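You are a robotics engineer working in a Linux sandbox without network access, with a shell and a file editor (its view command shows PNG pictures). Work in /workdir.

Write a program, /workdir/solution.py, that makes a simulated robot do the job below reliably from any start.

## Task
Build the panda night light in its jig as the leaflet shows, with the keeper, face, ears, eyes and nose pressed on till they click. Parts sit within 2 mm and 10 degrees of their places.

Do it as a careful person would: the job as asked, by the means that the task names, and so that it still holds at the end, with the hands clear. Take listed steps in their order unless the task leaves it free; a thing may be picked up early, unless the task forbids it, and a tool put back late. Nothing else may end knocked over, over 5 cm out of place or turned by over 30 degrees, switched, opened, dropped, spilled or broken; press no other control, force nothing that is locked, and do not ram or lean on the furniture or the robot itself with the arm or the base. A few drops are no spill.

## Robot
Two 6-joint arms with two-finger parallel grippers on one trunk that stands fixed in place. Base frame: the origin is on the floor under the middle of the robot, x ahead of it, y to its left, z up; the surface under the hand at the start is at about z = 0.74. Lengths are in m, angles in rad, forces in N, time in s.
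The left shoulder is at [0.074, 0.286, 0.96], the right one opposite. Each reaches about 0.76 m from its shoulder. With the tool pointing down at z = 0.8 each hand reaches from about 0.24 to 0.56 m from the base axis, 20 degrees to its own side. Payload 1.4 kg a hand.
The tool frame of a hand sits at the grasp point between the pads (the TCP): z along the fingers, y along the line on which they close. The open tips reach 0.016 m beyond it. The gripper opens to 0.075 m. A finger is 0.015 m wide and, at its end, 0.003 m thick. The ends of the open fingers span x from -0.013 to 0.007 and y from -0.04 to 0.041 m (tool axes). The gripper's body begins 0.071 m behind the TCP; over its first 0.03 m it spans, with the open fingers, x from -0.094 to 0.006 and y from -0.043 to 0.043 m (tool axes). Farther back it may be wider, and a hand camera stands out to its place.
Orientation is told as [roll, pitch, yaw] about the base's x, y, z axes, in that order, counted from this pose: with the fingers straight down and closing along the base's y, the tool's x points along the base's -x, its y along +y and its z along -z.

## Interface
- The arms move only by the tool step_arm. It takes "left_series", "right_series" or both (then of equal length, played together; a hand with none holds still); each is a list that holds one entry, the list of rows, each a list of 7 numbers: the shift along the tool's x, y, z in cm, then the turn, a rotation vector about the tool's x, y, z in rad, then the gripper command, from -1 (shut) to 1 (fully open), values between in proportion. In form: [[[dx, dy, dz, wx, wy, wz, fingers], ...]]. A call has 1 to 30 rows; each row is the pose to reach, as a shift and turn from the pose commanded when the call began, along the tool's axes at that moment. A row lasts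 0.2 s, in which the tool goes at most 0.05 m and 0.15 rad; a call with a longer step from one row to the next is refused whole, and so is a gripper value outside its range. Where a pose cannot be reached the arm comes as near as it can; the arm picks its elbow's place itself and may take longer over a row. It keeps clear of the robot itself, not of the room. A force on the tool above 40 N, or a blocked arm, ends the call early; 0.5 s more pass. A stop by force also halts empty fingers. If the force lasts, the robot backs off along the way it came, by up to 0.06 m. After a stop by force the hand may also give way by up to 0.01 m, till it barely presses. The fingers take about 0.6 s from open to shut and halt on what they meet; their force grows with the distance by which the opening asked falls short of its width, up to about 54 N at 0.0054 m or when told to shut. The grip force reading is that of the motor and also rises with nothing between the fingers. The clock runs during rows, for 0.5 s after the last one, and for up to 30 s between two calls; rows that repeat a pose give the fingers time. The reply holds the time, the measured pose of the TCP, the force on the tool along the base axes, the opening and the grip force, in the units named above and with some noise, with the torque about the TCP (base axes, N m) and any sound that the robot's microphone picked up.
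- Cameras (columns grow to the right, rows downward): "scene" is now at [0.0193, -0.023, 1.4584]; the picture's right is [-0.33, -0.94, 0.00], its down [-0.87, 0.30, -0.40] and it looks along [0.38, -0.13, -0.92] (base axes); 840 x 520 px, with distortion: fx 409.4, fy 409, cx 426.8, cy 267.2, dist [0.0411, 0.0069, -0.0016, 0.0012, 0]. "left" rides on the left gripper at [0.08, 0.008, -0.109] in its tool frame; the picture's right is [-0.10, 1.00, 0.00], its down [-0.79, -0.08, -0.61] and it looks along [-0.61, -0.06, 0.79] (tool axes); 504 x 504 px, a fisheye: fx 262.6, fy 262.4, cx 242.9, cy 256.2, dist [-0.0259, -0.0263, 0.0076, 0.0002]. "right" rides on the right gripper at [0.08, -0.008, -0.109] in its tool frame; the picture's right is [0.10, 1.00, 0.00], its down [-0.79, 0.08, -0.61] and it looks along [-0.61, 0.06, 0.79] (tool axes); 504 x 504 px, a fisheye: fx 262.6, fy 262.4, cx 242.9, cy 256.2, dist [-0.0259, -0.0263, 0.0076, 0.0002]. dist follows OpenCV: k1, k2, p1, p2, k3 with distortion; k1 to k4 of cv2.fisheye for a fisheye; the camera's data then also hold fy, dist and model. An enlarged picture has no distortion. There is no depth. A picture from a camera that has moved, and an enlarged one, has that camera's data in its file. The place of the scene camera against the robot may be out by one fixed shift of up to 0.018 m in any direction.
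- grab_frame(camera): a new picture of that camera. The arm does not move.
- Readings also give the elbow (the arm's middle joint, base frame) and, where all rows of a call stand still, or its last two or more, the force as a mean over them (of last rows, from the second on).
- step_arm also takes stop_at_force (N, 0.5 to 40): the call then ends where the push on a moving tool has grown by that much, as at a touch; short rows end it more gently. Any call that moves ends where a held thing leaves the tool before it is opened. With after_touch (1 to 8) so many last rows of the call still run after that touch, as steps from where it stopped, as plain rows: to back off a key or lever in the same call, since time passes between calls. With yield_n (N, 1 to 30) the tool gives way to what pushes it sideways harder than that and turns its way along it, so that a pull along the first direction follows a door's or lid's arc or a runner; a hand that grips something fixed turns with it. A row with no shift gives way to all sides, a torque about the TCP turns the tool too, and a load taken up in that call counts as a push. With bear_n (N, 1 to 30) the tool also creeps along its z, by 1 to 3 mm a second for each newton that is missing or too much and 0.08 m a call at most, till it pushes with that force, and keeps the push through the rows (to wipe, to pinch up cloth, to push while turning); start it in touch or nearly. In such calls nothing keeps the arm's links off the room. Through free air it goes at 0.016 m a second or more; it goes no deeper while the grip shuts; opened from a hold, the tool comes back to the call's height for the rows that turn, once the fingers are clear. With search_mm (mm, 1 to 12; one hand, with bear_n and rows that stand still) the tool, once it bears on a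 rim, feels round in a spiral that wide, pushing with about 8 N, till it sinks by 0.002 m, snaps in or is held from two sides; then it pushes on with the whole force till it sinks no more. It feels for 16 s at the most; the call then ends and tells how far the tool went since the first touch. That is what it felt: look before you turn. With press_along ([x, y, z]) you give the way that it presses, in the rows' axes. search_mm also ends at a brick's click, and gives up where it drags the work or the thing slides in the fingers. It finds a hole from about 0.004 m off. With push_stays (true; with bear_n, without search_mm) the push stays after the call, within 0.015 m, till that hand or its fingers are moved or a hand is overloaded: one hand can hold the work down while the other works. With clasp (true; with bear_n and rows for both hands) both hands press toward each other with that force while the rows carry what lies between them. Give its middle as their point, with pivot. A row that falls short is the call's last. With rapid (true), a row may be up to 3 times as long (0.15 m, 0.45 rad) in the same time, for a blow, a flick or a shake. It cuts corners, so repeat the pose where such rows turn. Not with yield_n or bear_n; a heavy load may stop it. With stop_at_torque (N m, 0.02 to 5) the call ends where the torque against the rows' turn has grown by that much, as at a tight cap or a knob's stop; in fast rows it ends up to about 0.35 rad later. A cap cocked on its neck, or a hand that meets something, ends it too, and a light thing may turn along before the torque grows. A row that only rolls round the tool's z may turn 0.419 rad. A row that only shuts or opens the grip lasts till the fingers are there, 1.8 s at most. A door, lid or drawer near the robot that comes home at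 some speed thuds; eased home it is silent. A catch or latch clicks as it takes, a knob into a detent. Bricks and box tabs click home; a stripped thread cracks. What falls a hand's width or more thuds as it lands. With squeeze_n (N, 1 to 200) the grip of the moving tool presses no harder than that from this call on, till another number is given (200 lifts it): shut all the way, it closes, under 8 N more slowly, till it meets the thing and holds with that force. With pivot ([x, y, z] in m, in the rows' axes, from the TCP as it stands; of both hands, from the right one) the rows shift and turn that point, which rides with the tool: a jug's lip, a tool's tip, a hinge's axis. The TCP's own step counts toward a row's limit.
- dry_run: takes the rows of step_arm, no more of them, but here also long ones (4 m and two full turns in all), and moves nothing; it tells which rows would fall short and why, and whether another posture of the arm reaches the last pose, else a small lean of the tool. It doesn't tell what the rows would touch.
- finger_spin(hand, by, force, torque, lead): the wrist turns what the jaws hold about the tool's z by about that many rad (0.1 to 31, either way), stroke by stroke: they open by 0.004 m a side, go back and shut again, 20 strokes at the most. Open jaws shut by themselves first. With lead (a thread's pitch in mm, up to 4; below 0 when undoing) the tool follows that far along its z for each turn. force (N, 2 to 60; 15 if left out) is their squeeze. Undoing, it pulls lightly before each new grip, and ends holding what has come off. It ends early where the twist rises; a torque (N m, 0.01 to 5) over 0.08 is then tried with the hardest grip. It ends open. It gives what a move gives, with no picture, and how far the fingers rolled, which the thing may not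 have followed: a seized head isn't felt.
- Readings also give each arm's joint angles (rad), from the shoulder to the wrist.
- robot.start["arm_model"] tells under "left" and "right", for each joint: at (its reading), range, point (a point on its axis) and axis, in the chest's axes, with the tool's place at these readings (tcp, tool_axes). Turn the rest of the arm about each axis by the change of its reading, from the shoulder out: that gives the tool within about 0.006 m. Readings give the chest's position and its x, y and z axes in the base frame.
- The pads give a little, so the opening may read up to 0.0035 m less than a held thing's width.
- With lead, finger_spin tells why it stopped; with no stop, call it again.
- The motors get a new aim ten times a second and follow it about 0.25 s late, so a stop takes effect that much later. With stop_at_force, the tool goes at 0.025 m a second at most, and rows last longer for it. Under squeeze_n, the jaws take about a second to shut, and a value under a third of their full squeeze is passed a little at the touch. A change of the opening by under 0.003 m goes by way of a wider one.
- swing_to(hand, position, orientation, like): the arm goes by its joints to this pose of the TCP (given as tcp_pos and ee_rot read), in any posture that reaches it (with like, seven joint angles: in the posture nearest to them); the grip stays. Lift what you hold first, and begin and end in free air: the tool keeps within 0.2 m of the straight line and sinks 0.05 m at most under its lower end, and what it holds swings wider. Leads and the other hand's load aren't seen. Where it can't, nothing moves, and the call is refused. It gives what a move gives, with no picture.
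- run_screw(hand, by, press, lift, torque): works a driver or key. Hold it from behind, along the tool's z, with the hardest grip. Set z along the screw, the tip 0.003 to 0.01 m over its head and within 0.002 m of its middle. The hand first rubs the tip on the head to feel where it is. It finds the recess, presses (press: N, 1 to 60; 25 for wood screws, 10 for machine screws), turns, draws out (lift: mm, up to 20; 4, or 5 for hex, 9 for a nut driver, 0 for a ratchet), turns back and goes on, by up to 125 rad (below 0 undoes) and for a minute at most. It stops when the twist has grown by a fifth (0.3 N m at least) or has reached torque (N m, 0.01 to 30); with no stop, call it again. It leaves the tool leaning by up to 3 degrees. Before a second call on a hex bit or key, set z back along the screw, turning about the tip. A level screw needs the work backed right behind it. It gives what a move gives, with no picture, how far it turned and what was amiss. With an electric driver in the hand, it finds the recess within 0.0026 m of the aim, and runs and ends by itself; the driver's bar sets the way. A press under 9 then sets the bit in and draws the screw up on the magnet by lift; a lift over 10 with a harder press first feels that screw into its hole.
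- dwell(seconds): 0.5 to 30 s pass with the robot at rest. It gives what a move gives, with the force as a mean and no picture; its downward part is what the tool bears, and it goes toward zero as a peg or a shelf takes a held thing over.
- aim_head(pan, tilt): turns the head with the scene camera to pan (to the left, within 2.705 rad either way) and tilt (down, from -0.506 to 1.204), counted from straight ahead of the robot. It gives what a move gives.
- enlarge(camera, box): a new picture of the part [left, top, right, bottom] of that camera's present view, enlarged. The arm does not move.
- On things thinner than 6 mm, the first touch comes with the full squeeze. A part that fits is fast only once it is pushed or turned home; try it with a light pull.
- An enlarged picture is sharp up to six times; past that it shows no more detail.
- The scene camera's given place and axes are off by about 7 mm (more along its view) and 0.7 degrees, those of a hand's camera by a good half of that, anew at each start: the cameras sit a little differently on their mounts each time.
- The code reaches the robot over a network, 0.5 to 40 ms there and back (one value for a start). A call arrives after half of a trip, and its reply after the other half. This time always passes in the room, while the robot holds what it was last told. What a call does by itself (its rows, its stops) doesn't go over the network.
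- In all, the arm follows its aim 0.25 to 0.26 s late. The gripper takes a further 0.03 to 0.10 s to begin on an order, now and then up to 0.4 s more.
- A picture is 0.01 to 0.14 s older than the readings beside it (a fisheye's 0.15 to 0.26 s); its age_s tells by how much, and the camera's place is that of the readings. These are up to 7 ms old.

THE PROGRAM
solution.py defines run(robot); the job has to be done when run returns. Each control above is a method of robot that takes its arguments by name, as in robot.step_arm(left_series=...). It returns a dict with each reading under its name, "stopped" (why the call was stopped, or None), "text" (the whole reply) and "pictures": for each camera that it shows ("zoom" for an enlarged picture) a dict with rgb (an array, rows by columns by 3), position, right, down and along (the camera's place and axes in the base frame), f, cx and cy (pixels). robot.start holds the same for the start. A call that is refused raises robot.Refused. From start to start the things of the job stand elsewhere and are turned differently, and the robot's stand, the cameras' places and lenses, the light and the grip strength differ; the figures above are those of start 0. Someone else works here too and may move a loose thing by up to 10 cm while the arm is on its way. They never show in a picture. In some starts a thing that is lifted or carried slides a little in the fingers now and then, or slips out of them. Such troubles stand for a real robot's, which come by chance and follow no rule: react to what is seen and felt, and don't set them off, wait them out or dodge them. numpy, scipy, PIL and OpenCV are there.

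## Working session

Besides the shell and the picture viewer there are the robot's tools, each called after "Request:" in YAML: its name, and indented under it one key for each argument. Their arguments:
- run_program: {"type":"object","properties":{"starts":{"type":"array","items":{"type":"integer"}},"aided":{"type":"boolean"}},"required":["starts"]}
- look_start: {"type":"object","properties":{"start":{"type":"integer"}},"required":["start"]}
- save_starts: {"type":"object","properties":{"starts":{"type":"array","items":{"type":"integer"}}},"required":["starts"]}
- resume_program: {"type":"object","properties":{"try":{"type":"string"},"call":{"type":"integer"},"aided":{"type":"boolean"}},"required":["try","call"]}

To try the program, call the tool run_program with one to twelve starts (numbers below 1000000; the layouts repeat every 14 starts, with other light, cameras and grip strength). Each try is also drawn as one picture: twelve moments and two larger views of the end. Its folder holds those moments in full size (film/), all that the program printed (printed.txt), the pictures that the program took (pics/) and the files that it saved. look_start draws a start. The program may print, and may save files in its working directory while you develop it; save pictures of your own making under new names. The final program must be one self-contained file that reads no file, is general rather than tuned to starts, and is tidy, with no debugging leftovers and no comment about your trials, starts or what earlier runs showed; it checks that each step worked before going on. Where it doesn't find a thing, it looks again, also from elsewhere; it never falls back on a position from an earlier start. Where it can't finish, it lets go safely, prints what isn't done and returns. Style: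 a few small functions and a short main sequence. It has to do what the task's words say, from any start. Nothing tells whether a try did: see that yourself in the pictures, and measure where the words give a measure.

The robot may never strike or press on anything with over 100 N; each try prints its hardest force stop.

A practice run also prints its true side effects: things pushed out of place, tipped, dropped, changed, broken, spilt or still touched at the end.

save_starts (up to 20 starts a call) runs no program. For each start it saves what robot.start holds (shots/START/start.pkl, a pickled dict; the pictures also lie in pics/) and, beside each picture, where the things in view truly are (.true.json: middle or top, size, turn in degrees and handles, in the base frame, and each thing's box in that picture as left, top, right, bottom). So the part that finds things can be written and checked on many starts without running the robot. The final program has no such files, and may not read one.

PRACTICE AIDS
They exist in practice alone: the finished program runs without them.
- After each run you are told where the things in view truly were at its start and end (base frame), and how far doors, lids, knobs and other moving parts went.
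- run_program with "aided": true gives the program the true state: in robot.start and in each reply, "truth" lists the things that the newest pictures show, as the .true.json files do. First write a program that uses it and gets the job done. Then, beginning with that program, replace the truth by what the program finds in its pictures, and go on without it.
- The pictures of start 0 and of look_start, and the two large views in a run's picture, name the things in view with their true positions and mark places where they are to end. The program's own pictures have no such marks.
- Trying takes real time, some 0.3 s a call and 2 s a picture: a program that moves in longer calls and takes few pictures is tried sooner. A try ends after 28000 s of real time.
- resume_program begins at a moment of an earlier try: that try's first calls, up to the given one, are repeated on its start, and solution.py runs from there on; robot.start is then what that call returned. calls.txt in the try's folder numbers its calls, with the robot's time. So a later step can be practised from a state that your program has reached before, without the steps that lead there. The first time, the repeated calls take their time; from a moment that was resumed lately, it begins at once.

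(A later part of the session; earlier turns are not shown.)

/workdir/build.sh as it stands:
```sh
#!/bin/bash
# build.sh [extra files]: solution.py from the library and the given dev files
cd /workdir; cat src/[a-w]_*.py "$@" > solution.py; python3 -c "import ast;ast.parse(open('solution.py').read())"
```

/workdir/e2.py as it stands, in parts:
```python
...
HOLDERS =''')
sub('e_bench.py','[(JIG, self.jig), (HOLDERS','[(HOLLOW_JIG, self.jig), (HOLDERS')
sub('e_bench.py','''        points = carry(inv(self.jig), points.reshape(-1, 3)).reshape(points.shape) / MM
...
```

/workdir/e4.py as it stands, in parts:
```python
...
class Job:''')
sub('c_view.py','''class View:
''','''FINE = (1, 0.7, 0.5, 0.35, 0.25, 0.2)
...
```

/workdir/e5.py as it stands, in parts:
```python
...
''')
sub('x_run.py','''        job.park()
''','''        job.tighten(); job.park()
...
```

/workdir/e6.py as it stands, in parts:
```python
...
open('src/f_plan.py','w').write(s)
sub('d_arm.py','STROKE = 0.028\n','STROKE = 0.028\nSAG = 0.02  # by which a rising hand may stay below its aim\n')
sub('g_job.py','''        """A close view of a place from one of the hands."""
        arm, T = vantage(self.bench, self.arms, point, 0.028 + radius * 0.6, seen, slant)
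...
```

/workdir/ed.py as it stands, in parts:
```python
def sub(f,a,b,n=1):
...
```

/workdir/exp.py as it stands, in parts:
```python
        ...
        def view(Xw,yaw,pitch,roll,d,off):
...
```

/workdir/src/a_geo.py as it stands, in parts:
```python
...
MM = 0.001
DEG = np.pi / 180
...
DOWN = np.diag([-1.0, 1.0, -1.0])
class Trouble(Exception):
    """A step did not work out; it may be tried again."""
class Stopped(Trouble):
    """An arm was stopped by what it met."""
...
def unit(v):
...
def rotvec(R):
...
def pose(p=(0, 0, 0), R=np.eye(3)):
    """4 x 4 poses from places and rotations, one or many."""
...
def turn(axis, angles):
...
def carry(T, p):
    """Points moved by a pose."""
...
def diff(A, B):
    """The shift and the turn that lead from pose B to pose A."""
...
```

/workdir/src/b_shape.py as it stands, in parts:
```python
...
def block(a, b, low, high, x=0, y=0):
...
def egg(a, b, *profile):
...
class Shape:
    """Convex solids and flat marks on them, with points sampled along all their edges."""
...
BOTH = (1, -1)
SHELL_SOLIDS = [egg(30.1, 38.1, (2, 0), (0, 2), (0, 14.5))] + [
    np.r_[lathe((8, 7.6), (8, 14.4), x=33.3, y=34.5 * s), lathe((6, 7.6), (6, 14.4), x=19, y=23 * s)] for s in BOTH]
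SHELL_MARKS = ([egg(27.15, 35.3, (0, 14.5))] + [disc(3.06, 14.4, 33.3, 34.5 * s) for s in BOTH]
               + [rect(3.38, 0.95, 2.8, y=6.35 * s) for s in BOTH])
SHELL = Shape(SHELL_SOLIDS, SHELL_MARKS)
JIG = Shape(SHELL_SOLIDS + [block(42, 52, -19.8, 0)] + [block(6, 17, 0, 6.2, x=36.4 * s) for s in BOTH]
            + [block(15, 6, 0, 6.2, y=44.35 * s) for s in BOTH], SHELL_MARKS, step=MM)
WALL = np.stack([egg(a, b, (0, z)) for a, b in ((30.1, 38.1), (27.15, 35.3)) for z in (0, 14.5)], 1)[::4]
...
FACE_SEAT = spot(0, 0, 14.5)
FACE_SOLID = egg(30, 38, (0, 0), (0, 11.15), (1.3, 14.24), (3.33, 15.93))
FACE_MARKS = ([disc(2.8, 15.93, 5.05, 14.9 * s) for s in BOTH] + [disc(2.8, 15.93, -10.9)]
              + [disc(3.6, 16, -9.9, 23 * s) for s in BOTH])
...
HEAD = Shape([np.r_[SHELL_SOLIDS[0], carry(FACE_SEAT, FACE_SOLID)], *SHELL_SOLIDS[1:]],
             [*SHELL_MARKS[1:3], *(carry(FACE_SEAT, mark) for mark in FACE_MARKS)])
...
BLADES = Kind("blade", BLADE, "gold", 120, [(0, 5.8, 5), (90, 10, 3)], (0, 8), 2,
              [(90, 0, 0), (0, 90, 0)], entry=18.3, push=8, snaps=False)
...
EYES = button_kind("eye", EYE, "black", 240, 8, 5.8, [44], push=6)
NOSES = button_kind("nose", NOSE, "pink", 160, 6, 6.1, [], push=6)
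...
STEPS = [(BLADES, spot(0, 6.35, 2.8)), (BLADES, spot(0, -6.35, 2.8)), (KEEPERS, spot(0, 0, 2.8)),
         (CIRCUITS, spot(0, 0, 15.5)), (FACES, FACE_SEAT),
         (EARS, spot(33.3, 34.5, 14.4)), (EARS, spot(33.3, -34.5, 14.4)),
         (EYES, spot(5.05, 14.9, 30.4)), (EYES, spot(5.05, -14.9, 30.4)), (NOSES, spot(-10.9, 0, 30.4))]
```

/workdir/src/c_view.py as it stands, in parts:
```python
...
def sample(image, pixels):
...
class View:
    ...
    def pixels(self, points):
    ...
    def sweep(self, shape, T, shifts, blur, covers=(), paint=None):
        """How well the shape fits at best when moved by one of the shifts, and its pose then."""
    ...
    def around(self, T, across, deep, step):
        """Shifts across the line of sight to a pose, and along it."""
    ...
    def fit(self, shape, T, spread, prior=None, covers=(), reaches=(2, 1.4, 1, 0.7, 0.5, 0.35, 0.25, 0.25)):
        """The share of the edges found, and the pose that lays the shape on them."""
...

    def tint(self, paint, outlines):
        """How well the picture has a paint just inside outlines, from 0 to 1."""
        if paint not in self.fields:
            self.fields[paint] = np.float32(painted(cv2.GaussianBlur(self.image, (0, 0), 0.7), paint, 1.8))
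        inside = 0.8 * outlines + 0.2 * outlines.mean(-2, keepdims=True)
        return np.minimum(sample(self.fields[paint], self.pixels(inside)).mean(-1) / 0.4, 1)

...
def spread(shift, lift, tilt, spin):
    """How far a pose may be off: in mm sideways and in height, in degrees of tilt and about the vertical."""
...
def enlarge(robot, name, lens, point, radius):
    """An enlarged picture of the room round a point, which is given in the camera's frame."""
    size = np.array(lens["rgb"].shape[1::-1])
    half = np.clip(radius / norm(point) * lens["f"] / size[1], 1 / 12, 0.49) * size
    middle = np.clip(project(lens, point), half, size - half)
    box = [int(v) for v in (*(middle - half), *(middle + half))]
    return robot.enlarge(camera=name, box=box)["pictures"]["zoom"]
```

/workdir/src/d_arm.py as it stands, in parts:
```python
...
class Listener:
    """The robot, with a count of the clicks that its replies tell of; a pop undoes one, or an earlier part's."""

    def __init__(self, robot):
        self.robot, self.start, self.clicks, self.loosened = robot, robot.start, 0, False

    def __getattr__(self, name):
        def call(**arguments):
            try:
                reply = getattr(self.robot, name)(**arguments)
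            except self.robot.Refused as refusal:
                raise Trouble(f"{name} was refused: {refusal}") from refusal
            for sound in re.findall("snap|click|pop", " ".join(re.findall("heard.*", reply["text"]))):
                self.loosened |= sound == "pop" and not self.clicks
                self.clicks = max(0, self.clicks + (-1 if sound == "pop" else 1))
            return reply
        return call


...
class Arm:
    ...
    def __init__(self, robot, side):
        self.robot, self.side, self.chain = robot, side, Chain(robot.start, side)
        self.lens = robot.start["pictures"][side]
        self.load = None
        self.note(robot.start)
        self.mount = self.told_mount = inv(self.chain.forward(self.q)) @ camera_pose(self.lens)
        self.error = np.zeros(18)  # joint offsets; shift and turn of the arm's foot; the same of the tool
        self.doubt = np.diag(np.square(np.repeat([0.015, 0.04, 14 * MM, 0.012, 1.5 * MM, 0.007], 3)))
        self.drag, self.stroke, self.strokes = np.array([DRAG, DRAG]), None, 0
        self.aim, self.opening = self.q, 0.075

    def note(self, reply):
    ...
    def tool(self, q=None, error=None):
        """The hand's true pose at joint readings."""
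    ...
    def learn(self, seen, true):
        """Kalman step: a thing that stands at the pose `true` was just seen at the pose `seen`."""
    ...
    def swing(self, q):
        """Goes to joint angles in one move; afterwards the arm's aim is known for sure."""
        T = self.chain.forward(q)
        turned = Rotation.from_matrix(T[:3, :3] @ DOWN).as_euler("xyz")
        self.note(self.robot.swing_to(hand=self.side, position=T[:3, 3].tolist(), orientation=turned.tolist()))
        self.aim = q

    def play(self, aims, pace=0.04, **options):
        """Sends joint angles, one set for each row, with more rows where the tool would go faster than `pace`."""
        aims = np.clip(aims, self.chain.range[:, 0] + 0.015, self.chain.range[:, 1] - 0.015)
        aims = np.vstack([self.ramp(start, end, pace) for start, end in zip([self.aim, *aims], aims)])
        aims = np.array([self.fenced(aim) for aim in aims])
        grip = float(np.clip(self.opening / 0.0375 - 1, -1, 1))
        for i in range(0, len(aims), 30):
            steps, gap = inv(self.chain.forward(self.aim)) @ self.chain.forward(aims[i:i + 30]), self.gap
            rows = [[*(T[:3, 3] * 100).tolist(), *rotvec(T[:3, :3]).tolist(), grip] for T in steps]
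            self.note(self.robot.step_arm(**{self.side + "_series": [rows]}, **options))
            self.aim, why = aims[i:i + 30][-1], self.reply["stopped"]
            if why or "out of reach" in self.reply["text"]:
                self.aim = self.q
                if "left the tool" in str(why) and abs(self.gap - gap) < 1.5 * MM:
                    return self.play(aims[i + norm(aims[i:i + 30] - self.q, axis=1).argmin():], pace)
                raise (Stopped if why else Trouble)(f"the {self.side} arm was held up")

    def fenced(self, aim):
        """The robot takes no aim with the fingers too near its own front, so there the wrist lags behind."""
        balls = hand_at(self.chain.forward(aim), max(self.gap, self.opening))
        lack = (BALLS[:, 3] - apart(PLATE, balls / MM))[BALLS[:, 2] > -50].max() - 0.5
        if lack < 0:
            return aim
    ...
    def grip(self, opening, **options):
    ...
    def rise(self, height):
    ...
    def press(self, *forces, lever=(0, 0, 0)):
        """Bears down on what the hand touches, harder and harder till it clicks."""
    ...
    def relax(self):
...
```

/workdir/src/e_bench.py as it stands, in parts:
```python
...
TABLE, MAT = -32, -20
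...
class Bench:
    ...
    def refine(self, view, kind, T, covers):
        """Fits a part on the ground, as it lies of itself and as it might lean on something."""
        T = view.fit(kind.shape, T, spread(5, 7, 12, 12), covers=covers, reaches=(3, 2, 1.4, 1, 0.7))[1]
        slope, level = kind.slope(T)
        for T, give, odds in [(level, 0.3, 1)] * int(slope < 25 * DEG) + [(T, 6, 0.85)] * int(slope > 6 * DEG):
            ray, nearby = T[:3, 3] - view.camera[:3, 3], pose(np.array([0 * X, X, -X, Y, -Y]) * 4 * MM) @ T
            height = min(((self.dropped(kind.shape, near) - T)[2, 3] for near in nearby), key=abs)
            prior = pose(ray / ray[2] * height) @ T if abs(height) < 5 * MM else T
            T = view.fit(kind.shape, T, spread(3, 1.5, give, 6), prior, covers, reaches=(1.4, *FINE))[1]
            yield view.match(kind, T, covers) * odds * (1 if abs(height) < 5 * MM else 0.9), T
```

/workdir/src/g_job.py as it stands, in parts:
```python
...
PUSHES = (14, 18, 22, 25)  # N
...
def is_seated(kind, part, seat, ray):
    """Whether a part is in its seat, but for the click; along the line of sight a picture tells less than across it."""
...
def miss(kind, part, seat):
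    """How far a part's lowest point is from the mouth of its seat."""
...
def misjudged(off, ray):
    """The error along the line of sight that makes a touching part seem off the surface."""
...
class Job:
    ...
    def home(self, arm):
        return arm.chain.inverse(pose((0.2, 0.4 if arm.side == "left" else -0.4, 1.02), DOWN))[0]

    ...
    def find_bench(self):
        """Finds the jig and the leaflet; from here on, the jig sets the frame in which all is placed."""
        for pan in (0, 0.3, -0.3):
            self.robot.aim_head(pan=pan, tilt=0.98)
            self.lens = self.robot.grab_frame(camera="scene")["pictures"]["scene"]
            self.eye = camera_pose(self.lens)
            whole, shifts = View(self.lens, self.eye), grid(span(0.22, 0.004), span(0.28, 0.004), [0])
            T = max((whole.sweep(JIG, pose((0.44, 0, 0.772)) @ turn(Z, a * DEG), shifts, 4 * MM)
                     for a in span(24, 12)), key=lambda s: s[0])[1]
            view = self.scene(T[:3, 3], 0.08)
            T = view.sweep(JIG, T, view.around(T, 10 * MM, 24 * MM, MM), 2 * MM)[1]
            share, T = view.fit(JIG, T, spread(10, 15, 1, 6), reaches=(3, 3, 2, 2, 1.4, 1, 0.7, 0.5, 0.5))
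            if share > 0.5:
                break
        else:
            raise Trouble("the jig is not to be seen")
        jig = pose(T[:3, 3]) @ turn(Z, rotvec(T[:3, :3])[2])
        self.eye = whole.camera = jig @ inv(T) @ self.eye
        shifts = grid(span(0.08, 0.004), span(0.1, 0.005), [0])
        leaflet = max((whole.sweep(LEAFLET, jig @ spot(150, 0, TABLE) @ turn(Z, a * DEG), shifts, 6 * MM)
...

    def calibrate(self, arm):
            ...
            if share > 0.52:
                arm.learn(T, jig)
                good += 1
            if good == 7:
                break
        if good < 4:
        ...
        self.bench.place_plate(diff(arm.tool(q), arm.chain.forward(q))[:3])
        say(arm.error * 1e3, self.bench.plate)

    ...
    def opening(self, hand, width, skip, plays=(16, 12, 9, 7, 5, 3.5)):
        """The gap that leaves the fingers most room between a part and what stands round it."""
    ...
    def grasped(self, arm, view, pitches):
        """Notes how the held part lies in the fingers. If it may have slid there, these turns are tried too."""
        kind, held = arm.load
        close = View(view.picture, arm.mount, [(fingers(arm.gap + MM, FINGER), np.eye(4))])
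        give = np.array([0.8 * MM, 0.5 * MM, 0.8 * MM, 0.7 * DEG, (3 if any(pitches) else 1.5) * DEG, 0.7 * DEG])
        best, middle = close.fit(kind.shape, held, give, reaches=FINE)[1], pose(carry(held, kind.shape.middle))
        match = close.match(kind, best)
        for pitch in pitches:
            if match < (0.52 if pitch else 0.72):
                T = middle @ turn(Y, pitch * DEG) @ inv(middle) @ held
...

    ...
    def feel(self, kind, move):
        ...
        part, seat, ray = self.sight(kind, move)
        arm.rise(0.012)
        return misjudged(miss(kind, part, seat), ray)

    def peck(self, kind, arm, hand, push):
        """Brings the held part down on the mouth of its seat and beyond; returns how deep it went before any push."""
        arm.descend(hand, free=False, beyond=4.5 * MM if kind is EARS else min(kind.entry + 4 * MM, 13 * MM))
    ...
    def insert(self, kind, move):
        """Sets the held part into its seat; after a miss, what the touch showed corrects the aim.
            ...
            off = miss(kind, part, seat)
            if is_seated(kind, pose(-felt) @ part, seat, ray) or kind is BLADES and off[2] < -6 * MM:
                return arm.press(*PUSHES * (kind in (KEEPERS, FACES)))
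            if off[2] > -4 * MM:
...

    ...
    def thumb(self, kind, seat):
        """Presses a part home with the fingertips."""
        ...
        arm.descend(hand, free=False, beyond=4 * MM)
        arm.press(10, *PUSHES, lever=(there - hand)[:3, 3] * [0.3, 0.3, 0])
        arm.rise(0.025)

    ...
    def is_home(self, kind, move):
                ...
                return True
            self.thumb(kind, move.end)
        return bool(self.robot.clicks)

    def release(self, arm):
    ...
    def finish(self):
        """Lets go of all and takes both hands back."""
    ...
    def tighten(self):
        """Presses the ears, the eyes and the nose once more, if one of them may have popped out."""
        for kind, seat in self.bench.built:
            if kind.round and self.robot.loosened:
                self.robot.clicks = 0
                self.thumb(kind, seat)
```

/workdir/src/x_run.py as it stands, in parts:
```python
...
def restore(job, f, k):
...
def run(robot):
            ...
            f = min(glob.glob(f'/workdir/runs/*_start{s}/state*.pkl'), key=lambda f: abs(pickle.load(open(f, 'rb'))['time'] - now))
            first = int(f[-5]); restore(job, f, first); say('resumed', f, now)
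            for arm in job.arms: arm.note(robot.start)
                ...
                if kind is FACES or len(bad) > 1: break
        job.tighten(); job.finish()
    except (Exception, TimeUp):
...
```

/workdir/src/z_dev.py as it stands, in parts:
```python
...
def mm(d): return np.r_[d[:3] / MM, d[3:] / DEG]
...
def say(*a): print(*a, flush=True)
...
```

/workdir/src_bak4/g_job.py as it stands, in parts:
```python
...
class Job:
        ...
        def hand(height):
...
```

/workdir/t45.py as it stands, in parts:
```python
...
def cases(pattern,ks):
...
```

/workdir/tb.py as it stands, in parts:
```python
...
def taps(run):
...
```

View /tmp/m.png

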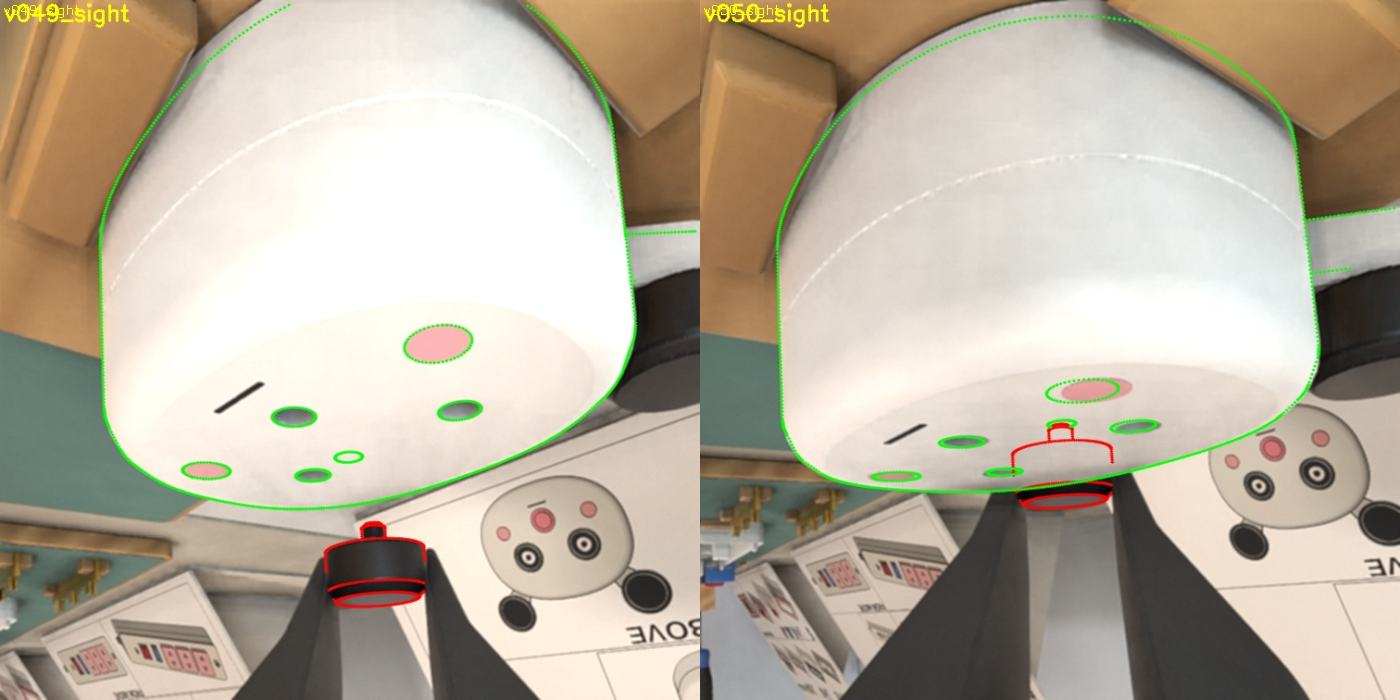

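```bash
cd /workdir && cat t46.py; sed -n 1,69p src/b_shape.py
```

```text
from t45 import *
def old(view,jig,covers,closed):
    coarse, fine = (HEAD, HEAD) if closed else (JIG, SHELL)
    T = view.sweep(coarse, jig, view.around(jig, 7 * MM, 3 * MM, 0.7 * MM), 1.2 * MM, covers)[1]
    share, T = view.fit(coarse, T, spread(3, 3, 2.5 if closed else 1, 1.5), covers=covers)
    return view.fit(fine, T, spread(1, 0.5, 0.3, 1), covers=covers, reaches=FINE)
def new(view,jig,covers,closed):
    work,give=(HEAD,spread(3,3,2.5,2)) if closed else (SHELL,spread(3,3,1,2))
    shifts=view.around(jig,7*MM,3*MM,.7*MM)
    fits=[view.fit(work,view.sweep(work,jig@turn(Z,a*DEG),shifts,1.2*MM,covers)[1],give,covers=covers) for a in (-3.5,0,3.5)]
    T=max(fits,key=lambda f:f[0])[1]
    return view.fit(work,T,spread(1,.5,.3,1),covers=covers,reaches=FINE),view.fit(work,T,give,covers=covers)
rows=[]
for f,v,jig,covers,T0,k in cases(sys.argv[1],eval(sys.argv[2])):
    s1,T1=old(v,jig,covers,k>4); (s2,T2),(s3,T3)=new(v,jig,covers,k>4); P=STEPS[k][1]; d=mm(diff(T2@P,T1@P)); e=mm(diff(T3@P,T2@P))
    rows.append([s1,s2,s3,norm(d[:3]),abs(d[5]),norm(e[:3]),abs(e[5])])
    if k==4 and norm(d[:3])>.8 or s2<s1-.03 or norm(e[:3])>.8: print(f[5:-4],k,'%.2f %.2f %.2f'%(s1,s2,s3),mm(diff(T1@P,jig@P)).round(1),d.round(1),e.round(1))
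print(len(rows),np.mean(rows,0),np.percentile(rows,[5,50,95],axis=0))
# ---------------------------------------------------------------- shapes (sizes in mm)

def oval(a, b, z, x=0, y=0, power=2.0, n=48):
    t = (np.arange(n) + 0.5) * 2 * np.pi / n
    r = (abs(np.cos(t)) ** power + abs(np.sin(t)) ** power) ** (-1 / power)
    return np.c_[x + a * r * np.cos(t), y + b * r * np.sin(t), np.full(n, z)] * MM


def disc(r, z, x=0, y=0):
    return oval(r, r, z, x, y)


def rect(a, b, z, x=0, y=0):
    return (np.array([[a, b, 0], [-a, b, 0], [-a, -b, 0], [a, -b, 0]]) + [x, y, z]) * MM


def block(a, b, low, high, x=0, y=0):
    return np.r_[rect(a, b, low, x, y), rect(a, b, high, x, y)]


def lathe(*profile, x=0, y=0):
    return np.vstack([disc(r, z, x, y) for r, z in profile])


def egg(a, b, *profile):
    return np.vstack([oval(a - inset, b - inset, z, power=2.36, n=72) for inset, z in profile])


class Shape:
    """Convex solids and flat marks on them, with points sampled along all their edges."""

    def __init__(self, solids, marks=(), step=0.5 * MM, crease=72):
        self.corners, self.planes, edges = np.vstack(solids), [], []
        for points in solids:
            hull = ConvexHull(points)
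            n = hull.equations[:, :3]
            self.planes.append(np.unique(hull.equations.round(7), axis=0))
            edges += [[points[ends[k - 1]], points[ends[k - 2]], n[f], n[g]]
                      for f, ends in enumerate(hull.simplices) for k, g in enumerate(hull.neighbors[f])
                      if g > f and n[f] @ n[g] < 0.99999]
        for mark in marks:
            n = unit(np.cross(mark[1] - mark[0], mark[2] - mark[1]))
            edges += [[p, q, n, n] for p, q in zip(mark, np.roll(mark, 1, 0))]
        p, q, n1, n2 = np.array(edges).transpose(1, 0, 2)
        count = np.ceil(norm(q - p, axis=1) / step).astype(int)
        i = np.repeat(np.arange(len(p)), count)
        self.piece, self.n1, self.n2 = (q - p)[i] / count[i, None], n1[i], n2[i]
        self.points = p[i] + self.piece * np.concatenate([np.arange(k) + 0.5 for k in count])[:, None]
        bend = (self.n1 * self.n2).sum(1)
        self.marked = bend > 0.999999
        self.sharp = self.marked | (bend < np.cos(crease * DEG))
        self.buried = np.any([(self.points @ h[:, :3].T + h[:, 3]).max(1) < -0.05 * MM for h in self.planes], 0)
        self.middle = (self.corners.min(0) + self.corners.max(0)) / 2
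        self.radius = norm(self.corners - self.middle, axis=1).max()

    def hides(self, eye, points):
        """Which of the points lie behind the solids, seen from the eye."""
        hidden = np.zeros(len(points), bool)
        points = points + unit(eye - points) * 0.6 * MM
        for h in self.planes:
            a, b = points @ h[:, :3].T + h[:, 3], h[:, :3] @ eye + h[:, 3]
            t = a / (a - b + 1e-15)
            hidden |= np.where(a > 0, np.where(b > 0, 9, t), 0).max(1) < np.where((b > 0) & (a <= 0), t, 1).min(1)
        return hidden

    def outline(self, eye):
        """The edge points that show from the eye."""
        front1, front2 = (((eye - self.points) * n).sum(1) > 0 for n in (self.n1, self.n2))
        i = np.flatnonzero((front1 != front2) | self.sharp & front1)
```

```bash
cd /workdir && cat > t52.py <<'EOF'
from t45 import *
from tb import taps
import os
def load():
    if os.path.exists('/tmp/head.pkl'): return pickle.load(open('/tmp/head.pkl','rb'))
    out=[];cache={}
    for f,v,jig,covers,T0,k in cases('runs/03[78]*',range(5,10)):
        run=f.split('/')[1]
        if run not in cache:
            pics=sorted(glob.glob(f'runs/{run}/pics/*_zoom.json')); pos={int(os.path.basename(p).split('_')[0]):json.load(open(p))['position'] for p in pics}
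            yaws={i:[it['yaw'] for it in truth or [] if it['name']=='panda face' or 'face' in it['name']] for i,(name,a,r,truth,pt) in enumerate(taps(run),1) if name=='enlarge'}
            cache={run:(pos,yaws)}
        pos,yaws=cache[run]; i=min(pos,key=lambda i:norm(np.array(pos[i])-v.picture['position']))
        y=[yaws[j] for j in (i,i+1,i-1) if j in yaws and yaws[j]]
        if y: out.append((f,k,y[0][0]))
    pickle.dump(out,open('/tmp/head.pkl','wb')); return out
if __name__=='__main__':
    o=load(); print(len(o)); print([(f[-14:-4],y) for f,k,y in o if '69' in f][:30])
EOF
time python3 t52.py; cat dv.py; head -c 600 $(ls runs/038_start69/pics/*zoom.json | head -1)
```

```text
155
[('v069_sight', -92.0), ('v069_sight', -88.0), ('v037_sight', -96.0), ('v047_sight', -94.0), ('v048_sight', -93.0), ('v049_sight', -93.0), ('v051_sight', -93.0), ('v057_sight', -93.0), ('v058_sight', -93.0), ('v059_sight', -93.0), ('v061_sight', -93.0), ('v062_sight', -93.0), ('v063_sight', -92.0), ('v068_sight', -89.0), ('/v072_sits', -89.0), ('v078_sight', -85.0), ('v080_sight', -85.0), ('v081_sight', -85.0), ('v082_sight', -85.0), ('v083_sight', -87.0), ('/v084_sits', -87.0), ('v085_thumb', -87.0), ('v089_sight', -87.0), ('v091_sight', -87.0), ('v094_thumb', -86.0), ('v097_sight', -86.0)]
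import os; os.environ["OMP_NUM_THREADS"]=os.environ["OPENBLAS_NUM_THREADS"]="1"
import glob, json, sys
for f in sorted(glob.glob('/workdir/src/[a-w]_*.py'))+['/workdir/src/z_dev.py']: exec(compile(open(f).read(), f, 'exec'))
from mont import mont
from plot import plot
def load(f):
    d=json.load(open(f[:-4]+'.json')); d['rgb']=cv2.imread(f)[...,::-1].copy(); return d
def ortho(v,T,xr,yr,res,grid=0.02,gain=1):
    xs=np.arange(xr[1],xr[0],-res); ys=np.arange(yr[1],yr[0],-res)
    P=np.stack([*np.meshgrid(xs,ys,indexing='ij'),np.zeros((len(xs),len(ys)))],-1)
    im=np.clip(sample(v.image,v.pixels(carry(T,P.reshape(-1,3))).reshape(len(xs),len(ys),2))[...,::-1]*gain,0,255).astype(np.uint8).copy()
    if grid:
        o=im.copy()
        for x in np.arange(np.ceil(xr[0]/grid),xr[1]/grid)*grid:
            r=int(round((xr[1]-x)/res)); cv2.line(o,(0,r),(9999,r),(255,255,0),1); cv2.putText(im,f'{x*1e3:.0f}',(2,r-2),0,.4,(0,255,255),1)
        for y in np.arange(np.ceil(yr[0]/grid),yr[1]/grid)*grid:
            r=int(round((yr[1]-y)/res)); cv2.line(o,(r,0),(r,9999),(255,255,0),1); cv2.putText(im,f'{y*1e3:.0f}',(r+2,12),0,.4,(0,255,255),1)
        im=cv2.addWeighted(im,.75,o,.25,0)
    return im
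{"position": [0.0394, -0.0, 1.4724], "right": [-0.0008, -1.0, 0.0], "down": [-0.8307, 0.0007, -0.5567], "along": [0.5567, -0.0005, -0.8307], "f": 2204.4, "cx": 413.1, "cy": 329.1, "age_s": 0.017}
real	0m4.970s
user	0m3.646s
sys	0m0.486s
```

```bash
cd /workdir && sed -i 's/y=\[yaws\[j\] for j in (i,i+1,i-1) if j in yaws and yaws\[j\]\]/y=[yaws[j] for j in sorted(yaws,key=lambda j:abs(j-i)) if yaws[j] and abs(j-i)<25]/' t52.py && rm /tmp/head.pkl && python3 t52.py | head -1 && cat > t53.py <<'EOF'
from t52 import *
truth={f:y for f,k,y in load()}
LUGS=Shape([block(6,17,0,6.2,x=36.4*s) for s in BOTH]+[block(15,6,0,6.2,y=44.35*s) for s in BOTH],step=20*MM)
def cur(view,jig,covers,work=HEAD,yaws=(0,3,-3),**kw):
    shifts=view.around(jig,7*MM,3*MM,.7*MM); how=dict(spread=spread(3,3,2.5,2),covers=covers,**kw)
    starts=[view.sweep(work,jig@turn(Z,a*DEG),shifts,1.2*MM,covers)[1] for a in yaws]
    return view.fit(work,max((view.fit(work,T,**how) for T in starts),key=lambda f:f[0])[1],**how)
def make(low,inset,extra=()):
    return Shape([np.r_[egg(30.1,38.1,(inset,0),(0,low),(0,14.5)),carry(FACE_SEAT,FACE_SOLID)],*SHELL_SOLIDS[1:]],[*SHELL_MARKS[1:3],*(carry(FACE_SEAT,m) for m in FACE_MARKS),*extra])
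if __name__=='__main__':
  V=eval(sys.argv[1]); rows=[]; names=[]
  for f,v,jig,covers,T0,k in cases('runs/03[78]*',range(5,7)):
    if f not in truth: continue
    r=[]
    for fn in V:
        s,T=fn(v,jig,covers); r+=[s,mm(diff(T,jig))[5]-truth[f]-90]
    rows.append(r); names.append(f); low=unit(v.camera[:3,3]-jig[:3,3])[2]
    if max(np.abs(r[1::2]))>1.5: print(f[9:-4],'%.2f'%low,np.array(r))
  rows=np.array(rows); print(len(rows),rows[:,::2].mean(0),np.sqrt((rows[:,1::2]**2).mean(0)))
EOF
time python3 t53.py "[cur, lambda v,j,c:cur(v,j,c+[(LUGS,j)]), lambda v,j,c,H=make(.6,.6):cur(v,j,c,H),lambda v,j,c:cur(v,j,c,yaws=(0,2,-2,4.5,-4.5))]"
```

```text
305
Still running in the background as job /tmp/bash_jobs.1000/710b0f4d779c (pid 12188).
```

```bash
cd /workdir && cp -r src src_bak11 && grep -h "^DONE" runs/03*/log.txt | awk '{print $2,$(NF-1)}' | sort | uniq -c; cat > e1.py <<'EOF'
from ed import sub
sub('d_arm.py','''    """The robot, with a count of the clicks that its replies tell of; a pop undoes one, or an earlier part's."""

    def __init__(self, robot):
        self.robot, self.start, self.clicks, self.loosened = robot, robot.start, 0, False
''','''    """The robot, with counts of the sounds that its replies tell of: a pop undoes a snap.
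    `clicks` is what is left of them for the part at hand."""

    def __init__(self, robot):
        self.robot, self.start, self.snaps, self.pops, self.clicks = robot, robot.start, 0, 0, 0
''')
sub('d_arm.py','''                self.loosened |= sound == "pop" and not self.clicks
                self.clicks = max(0, self.clicks + (-1 if sound == "pop" else 1))
''','''                if sound == "pop":
                    self.pops, self.clicks = self.pops + 1, max(0, self.clicks - 1)
                else:
                    self.snaps, self.clicks = self.snaps + 1, self.clicks + 1
''')
sub('d_arm.py','''        self.note(self.robot.swing_to(hand=self.side, position=T[:3, 3].tolist(), orientation=turned.tolist()))
''','''        self.note(self.robot.swing_to(hand=self.side, position=T[:3, 3].tolist(), orientation=turned.tolist(),
                                      like=np.insert(q, 2, 0).tolist()))
''')
sub('d_arm.py','''            if why or "out of reach" in self.reply["text"]:
                self.aim = self.q
                if "left the tool" in str(why) and abs(self.gap - gap) < 1.5 * MM:
                    return self.play(aims[i + norm(aims[i:i + 30] - self.q, axis=1).argmin():], pace)
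                raise (Stopped if why else Trouble)(f"the {self.side} arm was held up")
''','''            if why:
                self.aim = self.q
                if "left the tool" in why and abs(self.gap - gap) < 1.5 * MM:
                    return self.play(aims[i + norm(aims[i:i + 30] - self.q, axis=1).argmin():], pace)
                raise Stopped(f"the {self.side} arm was held up")
            if "out of reach" in self.reply["text"]:
                self.aim = self.q
                self.swing(self.q)
                raise Trouble(f"the {self.side} arm does not reach there")
''')
sub('d_arm.py','''        self.lens = robot.start["pictures"][side]
''','''        self.lens = dict(robot.start["pictures"][side], gains=1)
''')
sub('d_arm.py','self.chain.range[:, 0] + 0.015, self.chain.range[:, 1] - 0.015','self.chain.range[:, 0] + 0.02, self.chain.range[:, 1] - 0.02')
sub('c_view.py','''    return robot.enlarge(camera=name, box=box)["pictures"]["zoom"]
''','''    picture = robot.enlarge(camera=name, box=box)["pictures"]["zoom"]
    return dict(picture, rgb=np.float32(picture["rgb"] * lens["gains"]))
''')
sub('c_view.py','''    def tint(self, paint, outlines):''','''    def whitening(self, jig):
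        """Gains for the three colours that take a camera's cast off the shell's white rim."""
        rim = np.median(sample(self.image, self.pixels(carry(jig, RIM))[None])[0], 0) + 10
        return np.clip(np.array([1.04, 1, 0.96]) * rim[1] / rim, 0.85, 1.18)

    def tint(self, paint, outlines):''')
sub('b_shape.py','''SHELL = Shape(SHELL_SOLIDS, SHELL_MARKS)
''','''SHELL = Shape(SHELL_SOLIDS, SHELL_MARKS)
RIM = egg(28.6, 36.7, (0, 14.5))
''')
sub('e_bench.py','''            prior = pose(ray / ray[2] * height) @ T if abs(height) < 5 * MM else T
''','''            grounded = abs(height) < 5 * MM or carry(T, kind.shape.corners)[:, 2].min() < self.jig[2, 3] + TABLE * MM
            prior = pose(ray / ray[2] * height) @ T if grounded else T
''')
sub('e_bench.py','(1 if abs(height) < 5 * MM else 0.9)','(1 if grounded else 0.9)')
sub('g_job.py','''            self.lens = self.robot.grab_frame(camera="scene")["pictures"]["scene"]
''','''            self.lens = dict(self.robot.grab_frame(camera="scene")["pictures"]["scene"], gains=1)
''')
sub('g_job.py','''        jig = pose(T[:3, 3]) @ turn(Z, rotvec(T[:3, :3])[2])
''','''        self.lens["gains"] = view.whitening(T)
        jig = pose(T[:3, 3]) @ turn(Z, rotvec(T[:3, :3])[2])
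''')
sub('g_job.py','''                arm.learn(T, jig)
''','''                arm.learn(T, jig)
                arm.lens["gains"] *= view.whitening(T)
''')
sub('g_job.py',"say(arm.error * 1e3, self.bench.plate)","say(arm.error * 1e3, self.bench.plate); say('gains', arm.lens['gains'], self.lens['gains'])")
sub('g_job.py','-0.4, 1.02), DOWN)','-0.4, 1.0), DOWN)')
sub('g_job.py','''        arm.rise(0.012)
        return misjudged(miss(kind, part, seat), ray)
''','''        arm.rise(0.012)
        if abs(miss(kind, part, seat)[2]) > 4 * MM:
            raise Trouble(f"the {kind.name} is not held where it seems")
        return misjudged(miss(kind, part, seat), ray)
''')
sub('g_job.py','''            if is_seated(kind, pose(-felt) @ part, seat, ray) or kind is BLADES and off[2] < -6 * MM:
''','''            lag = Z * min(k, 4) * 0.3 * MM * (kind in (EYES, NOSES))  # fingertips on the face keep a peg half in
            if is_seated(kind, pose(-felt - lag) @ part, seat, ray) or kind is BLADES and off[2] < -6 * MM:
''')
sub('g_job.py','''        arm.press(10, *PUSHES, lever''','''        arm.press(10, *PUSHES[:2 if kind.round else None], lever''')
sub('g_job.py','''            self.thumb(kind, move.end)
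        return bool(self.robot.clicks)
''','''            self.thumb(kind, move.end)
        return bool(self.robot.clicks or kind.round and self.robot.pops)  # the pop may have been a neighbour's
''')
sub('g_job.py','''        kind, held = arm.load
        if not (kind.round and self.robot.clicks):  # a peg would pop out again as the arm springs back
            arm.relax()
        arm.grip(self.opening(arm.tool(), arm.gap + MM, carry(arm.tool() @ held, kind.shape.middle), (6, 4.5, 3)))
        arm.load = None
        arm.rise(0.025)
''','''        kind, held = arm.load
        if not (kind.round and self.robot.clicks):  # a peg would pop out again as the arm springs back
            arm.relax()
        arm.load = None
        arm.grip(self.opening(arm.tool(), arm.gap + MM, carry(arm.tool() @ held, kind.shape.middle), (6, 4.5, 3)))
        arm.rise(0.025)
''')
sub('g_job.py','''        """Presses the ears, the eyes and the nose once more, if one of them may have popped out."""
        for kind, seat in self.bench.built:
            if kind.round and self.robot.loosened:
                self.robot.clicks = 0
                self.thumb(kind, seat)
''','''        """Presses the nose, the eyes and the ears again, as long as one of them has popped loose."""
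        due = sum(kind.snaps for kind, _ in self.bench.built)
        for kind, seat in 2 * self.bench.built[::-1]:
            if kind.round and self.robot.snaps - self.robot.pops < due:
                self.robot.clicks = 0
                with suppress(Trouble):
                    self.thumb(kind, seat)
        if self.robot.snaps - self.robot.pops < due:
            raise Trouble("a part has not clicked again")
''')
sub('x_run.py',"job.tighten(); job.finish()","say('sounds', job.robot.snaps, job.robot.pops)\n        try: job.tighten()\n        except Trouble as t: bad.append(str(t))\n        job.finish()")
sub('x_run.py',"first = int(f[-5]); restore(job, f, first);","first = int(f[-5]); restore(job, f, first); job.robot.snaps = sum(k.snaps for k, _ in STEPS[:first]);")
EOF
PYTHONPATH=. python3 e1.py; cat /tmp/bash_jobs.1000/710b0f4d779c/stdout; python3 - <<'EOF'
from tb import taps
import glob
print({type(r.get('stopped')).__name__ for d in glob.glob('runs/038*') for name,a,r,t,p in taps(d[5:])})
EOF
```

```text
     34 blade 0
     17 circuit 0
     27 ear 1
     23 eye 1
     15 face 1
     17 keeper 1
     11 nose 1
305
{'str', 'NoneType'}
```

```bash
sleep 200; cat /tmp/bash_jobs.1000/710b0f4d779c/stdout; cat /tmp/bash_jobs.1000/710b0f4d779c/stderr; top -bn1 | head -12 | tail -6
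```

```text
305
  PID USER      PR  NI    VIRT    RES    SHR S  %CPU  %MEM     TIME+ COMMAND
12195 agent     20   0  518920 142964  48040 R  98.7   3.5  14:19.92 python3.13
    1 root      10 -10   67804  14348  10000 S   0.0   0.4   3:35.25 process_a+
    2 root      20   0       0      0      0 S   0.0   0.0   0:00.02 kthreadd
    3 root      20   0       0      0      0 S   0.0   0.0   0:00.00 pool_work+
    4 root       0 -20       0      0      0 I   0.0   0.0   0:00.00 kworker/R+
```

```bash
cd /workdir && ./build.sh src/z_dev.py src/x_run.py && echo ok
```

```text
ok
```

Request:
run_program:
  starts: [67,51,81,65]
  aided: true

```text
start 67: the program ran to its end; ended at 2112 s after 667 calls; force stops 0; side effects: none; picture: runs/039_start67/film.png
truly, at the start (base frame, m): green circuit board middle [0.465, 0.175, 0.766], turned -90.0 degrees; orange pin keeper middle [0.373, 0.159, 0.746], turned 177.0 degrees; white panda face middle [0.555, -0.146, 0.76], turned 33.0 degrees; black panda ear middle [0.385, -0.034, 0.748], turned 21.0 degrees; black panda ear middle [0.515, 0.229, 0.761], turned 39.0 degrees; panda eye middle [0.382, -0.158, 0.747], turned 175.0 degrees; pink panda nose middle [0.546, -0.078, 0.759], turned 167.0 degrees; upper block shell middle [0.443, -0.505, 0.759], turned -90.0 degrees; pink outlet face middle [0.427, -0.33, 0.758], turned -90.0 degrees; black shade ring middle [0.46, 0.445, 0.758], turned -90.0 degrees; round white bulb middle [0.457, 0.345, 0.791], turned -90.0 degrees; pink outlet face middle [0.49, -0.33, 0.758], turned -90.0 degrees; extension block work board middle [0.505, -0.505, 0.775], turned -90.0 degrees; pink outlet face middle [0.49, -0.265, 0.758], turned -90.0 degrees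; shaded lamp work board middle [0.525, 0.56, 0.757], turned -90.0 degrees; lower block shell middle [0.55, -0.505, 0.765], turned -90.0 degrees
truly, at the end (base frame, m): green circuit board middle [0.536, 0.045, 0.793], turned -95.0 degrees; orange pin keeper middle [0.536, 0.045, 0.781], turned -94.0 degrees; white panda face middle [0.536, 0.045, 0.795], turned -94.0 degrees; black panda ear middle [0.566, 0.008, 0.789], turned -27.0 degrees; black panda ear middle [0.571, 0.077, 0.789], turned 74.0 degrees; panda eye middle [0.54, 0.03, 0.804], turned 67.0 degrees; panda eye middle [0.541, 0.06, 0.804], turned -109.0 degrees; pink panda nose middle [0.525, 0.046, 0.804], turned -153.0 degrees; round white bulb middle [0.457, 0.345, 0.791], turned -90.0 degrees; pink outlet face middle [0.427, -0.33, 0.758], turned -90.0 degrees; upper block shell middle [0.443, -0.505, 0.759], turned -90.0 degrees; black shade ring middle [0.46, 0.445, 0.758], turned -90.0 degrees; pink outlet face middle [0.49, -0.33, 0.758], turned -90.0 degrees; pink outlet face middle [0.49, -0.265, 0.758], turned -90.0 degrees; extension block work board middle [0.505, -0.505, 0.775], turned -90.0 degrees; brass contact strip middle [0.55, -0.3, 0.761], turned -90.0 degrees
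not in: []

start 51: the program ran to its end; ended at 1538 s after 522 calls; force stops 0; side effects: none; picture: runs/039_start51/film.png
truly, at the start (base frame, m): green circuit board middle [0.265, 0.125, 0.766], turned -90.0 degrees; flat mains blade middle [0.345, 0.129, 0.766], turned -90.0 degrees; flat mains blade middle [0.345, 0.091, 0.766], turned -90.0 degrees; orange pin keeper middle [0.391, 0.036, 0.758], turned 3.0 degrees; white panda face middle [0.214, -0.183, 0.76], turned 84.0 degrees; black panda ear middle [0.412, -0.088, 0.748], turned 127.0 degrees; black panda ear middle [0.338, -0.181, 0.761], turned -32.0 degrees; panda eye middle [0.364, -0.086, 0.759], turned 115.0 degrees; panda eye middle [0.205, 0.107, 0.759], turned 77.0 degrees; pink panda nose middle [0.282, -0.034, 0.759], turned 72.0 degrees; night light back shell middle [0.341, -0.005, 0.783], turned -90.0 degrees; night light work board middle [0.3, -0.005, 0.759], turned -90.0 degrees; round white bulb middle [0.257, 0.295, 0.791], turned -90.0 degrees; pink outlet face middle [0.29, -0.315, 0.758], turned -90.0 degrees; brass contact strip middle [0.35, -0.35, 0.761], turned -90.0 degrees; brass contact strip middle [0.39, -0.35, 0.761], turned -90.0 degrees
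truly, at the end (base frame, m): green circuit board middle [0.334, -0.004, 0.793], turned -88.0 degrees; flat mains blade middle [0.334, 0.002, 0.77], turned -88.0 degrees; flat mains blade middle [0.335, -0.011, 0.77], turned -89.0 degrees; orange pin keeper middle [0.335, -0.005, 0.781], turned -88.0 degrees; white panda face middle [0.335, -0.005, 0.795], turned -89.0 degrees; black panda ear middle [0.367, 0.031, 0.789], turned 158.0 degrees; black panda ear middle [0.369, -0.038, 0.789], turned 0.0 degrees; panda eye middle [0.339, 0.011, 0.804], turned 165.0 degrees; panda eye middle [0.34, -0.019, 0.804], turned -33.0 degrees; pink panda nose middle [0.324, -0.005, 0.804], turned -76.0 degrees; round white bulb middle [0.257, 0.295, 0.791], turned -90.0 degrees; pink outlet face middle [0.227, -0.38, 0.758], turned -90.0 degrees; black shade ring middle [0.26, 0.395, 0.758], turned -90.0 degrees; pink outlet face middle [0.29, -0.38, 0.758], turned -90.0 degrees; pink outlet face middle [0.29, -0.315, 0.758], turned -90.0 degrees; brass contact strip middle [0.35, -0.35, 0.761], turned -90.0 degrees
not in: []

start 81: the program ran to its end; ended at 2073 s after 647 calls; force stops 0; side effects: none; picture: runs/039_start81/film.png
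truly, at the start (base frame, m): green circuit board middle [0.465, 0.175, 0.766], turned -90.0 degrees; orange pin keeper middle [0.373, 0.159, 0.746], turned 177.0 degrees; white panda face middle [0.555, -0.146, 0.76], turned 33.0 degrees; black panda ear middle [0.385, -0.034, 0.748], turned 21.0 degrees; black panda ear middle [0.515, 0.229, 0.761], turned 39.0 degrees; panda eye middle [0.593, 0.005, 0.759], turned -63.0 degrees; panda eye middle [0.382, -0.158, 0.747], turned 175.0 degrees; black shade ring middle [0.46, 0.445, 0.758], turned -90.0 degrees; round white bulb middle [0.457, 0.345, 0.791], turned -90.0 degrees; shaded lamp work board middle [0.525, 0.56, 0.757], turned -90.0 degrees; pink outlet face middle [0.49, -0.265, 0.758], turned -90.0 degrees; pink outlet face middle [0.427, -0.33, 0.758], turned -90.0 degrees; night light work board middle [0.5, 0.045, 0.759], turned -90.0 degrees; night light back shell middle [0.541, 0.045, 0.783], turned -90.0 degrees; lamp plinth middle [0.575, 0.56, 0.769], turned -90.0 degrees; enamel lamp shade middle [0.575, 0.365, 0.763], turned -90.0 degrees
truly, at the end (base frame, m): green circuit board middle [0.535, 0.045, 0.793], turned -96.0 degrees; orange pin keeper middle [0.535, 0.045, 0.781], turned 84.0 degrees; white panda face middle [0.535, 0.045, 0.795], turned -96.0 degrees; black panda ear middle [0.572, 0.076, 0.789], turned 74.0 degrees; black panda ear middle [0.565, 0.007, 0.789], turned 8.0 degrees; panda eye middle [0.633, 0.006, 0.748], turned -95.0 degrees; panda eye middle [0.542, 0.059, 0.804], turned -108.0 degrees; pink panda nose middle [0.524, 0.046, 0.804], turned 79.0 degrees; round white bulb middle [0.457, 0.345, 0.791], turned -90.0 degrees; pink outlet face middle [0.427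, -0.33, 0.758], turned -90.0 degrees; black shade ring middle [0.46, 0.445, 0.758], turned -90.0 degrees; upper block shell middle [0.443, -0.505, 0.759], turned -90.0 degrees; pink outlet face middle [0.49, -0.33, 0.758], turned -90.0 degrees; pink outlet face middle [0.49, -0.265, 0.758], turned -90.0 degrees; extension block work board middle [0.505, -0.505, 0.775], turned -90.0 degrees; brass contact strip middle [0.55, -0.3, 0.761], turned -90.0 degrees
not in: ['eye']

start 65: the program ran to its end; ended at 1672 s after 508 calls; force stops 0; side effects: none; picture: runs/039_start65/film.png
truly, at the start (base frame, m): green circuit board middle [0.265, 0.125, 0.766], turned -90.0 degrees; flat mains blade middle [0.345, 0.129, 0.766], turned -90.0 degrees; flat mains blade middle [0.345, 0.091, 0.766], turned -90.0 degrees; orange pin keeper middle [0.391, 0.036, 0.758], turned 3.0 degrees; white panda face middle [0.214, -0.183, 0.76], turned 84.0 degrees; black panda ear middle [0.412, -0.088, 0.748], turned 127.0 degrees; black panda ear middle [0.338, -0.181, 0.761], turned -32.0 degrees; panda eye middle [0.364, -0.086, 0.759], turned 115.0 degrees; panda eye middle [0.205, 0.107, 0.759], turned 77.0 degrees; pink panda nose middle [0.282, -0.034, 0.759], turned 72.0 degrees; night light back shell middle [0.341, -0.005, 0.783], turned -90.0 degrees; pink outlet face middle [0.29, -0.315, 0.758], turned -90.0 degrees; night light work board middle [0.3, -0.005, 0.759], turned -90.0 degrees; round white bulb middle [0.257, 0.295, 0.791], turned -90.0 degrees; brass contact strip middle [0.35, -0.35, 0.761], turned -90.0 degrees; brass contact strip middle [0.39, -0.35, 0.761], turned -90.0 degrees
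truly, at the end (base frame, m): green circuit board middle [0.335, -0.005, 0.793], turned -89.0 degrees; orange pin keeper middle [0.335, -0.005, 0.781], turned -89.0 degrees; white panda face middle [0.335, -0.005, 0.795], turned -89.0 degrees; black panda ear middle [0.368, 0.03, 0.789], turned 158.0 degrees; black panda ear middle [0.369, -0.039, 0.789], turned -111.0 degrees; panda eye middle [0.339, 0.01, 0.804], turned 119.0 degrees; panda eye middle [0.34, -0.02, 0.804], turned 127.0 degrees; pink panda nose middle [0.324, -0.005, 0.804], turned -77.0 degrees; round white bulb middle [0.257, 0.295, 0.791], turned -90.0 degrees; pink outlet face middle [0.227, -0.38, 0.758], turned -90.0 degrees; black shade ring middle [0.26, 0.395, 0.758], turned -90.0 degrees; pink outlet face middle [0.29, -0.38, 0.758], turned -90.0 degrees; pink outlet face middle [0.29, -0.315, 0.758], turned -90.0 degrees; brass contact strip middle [0.35, -0.35, 0.761], turned -90.0 degrees; upper block shell middle [0.243, -0.555, 0.759], turned -90.0 degrees; shaded lamp work board middle [0.325, 0.51, 0.757], turned -90.0 degrees
not in: []
```

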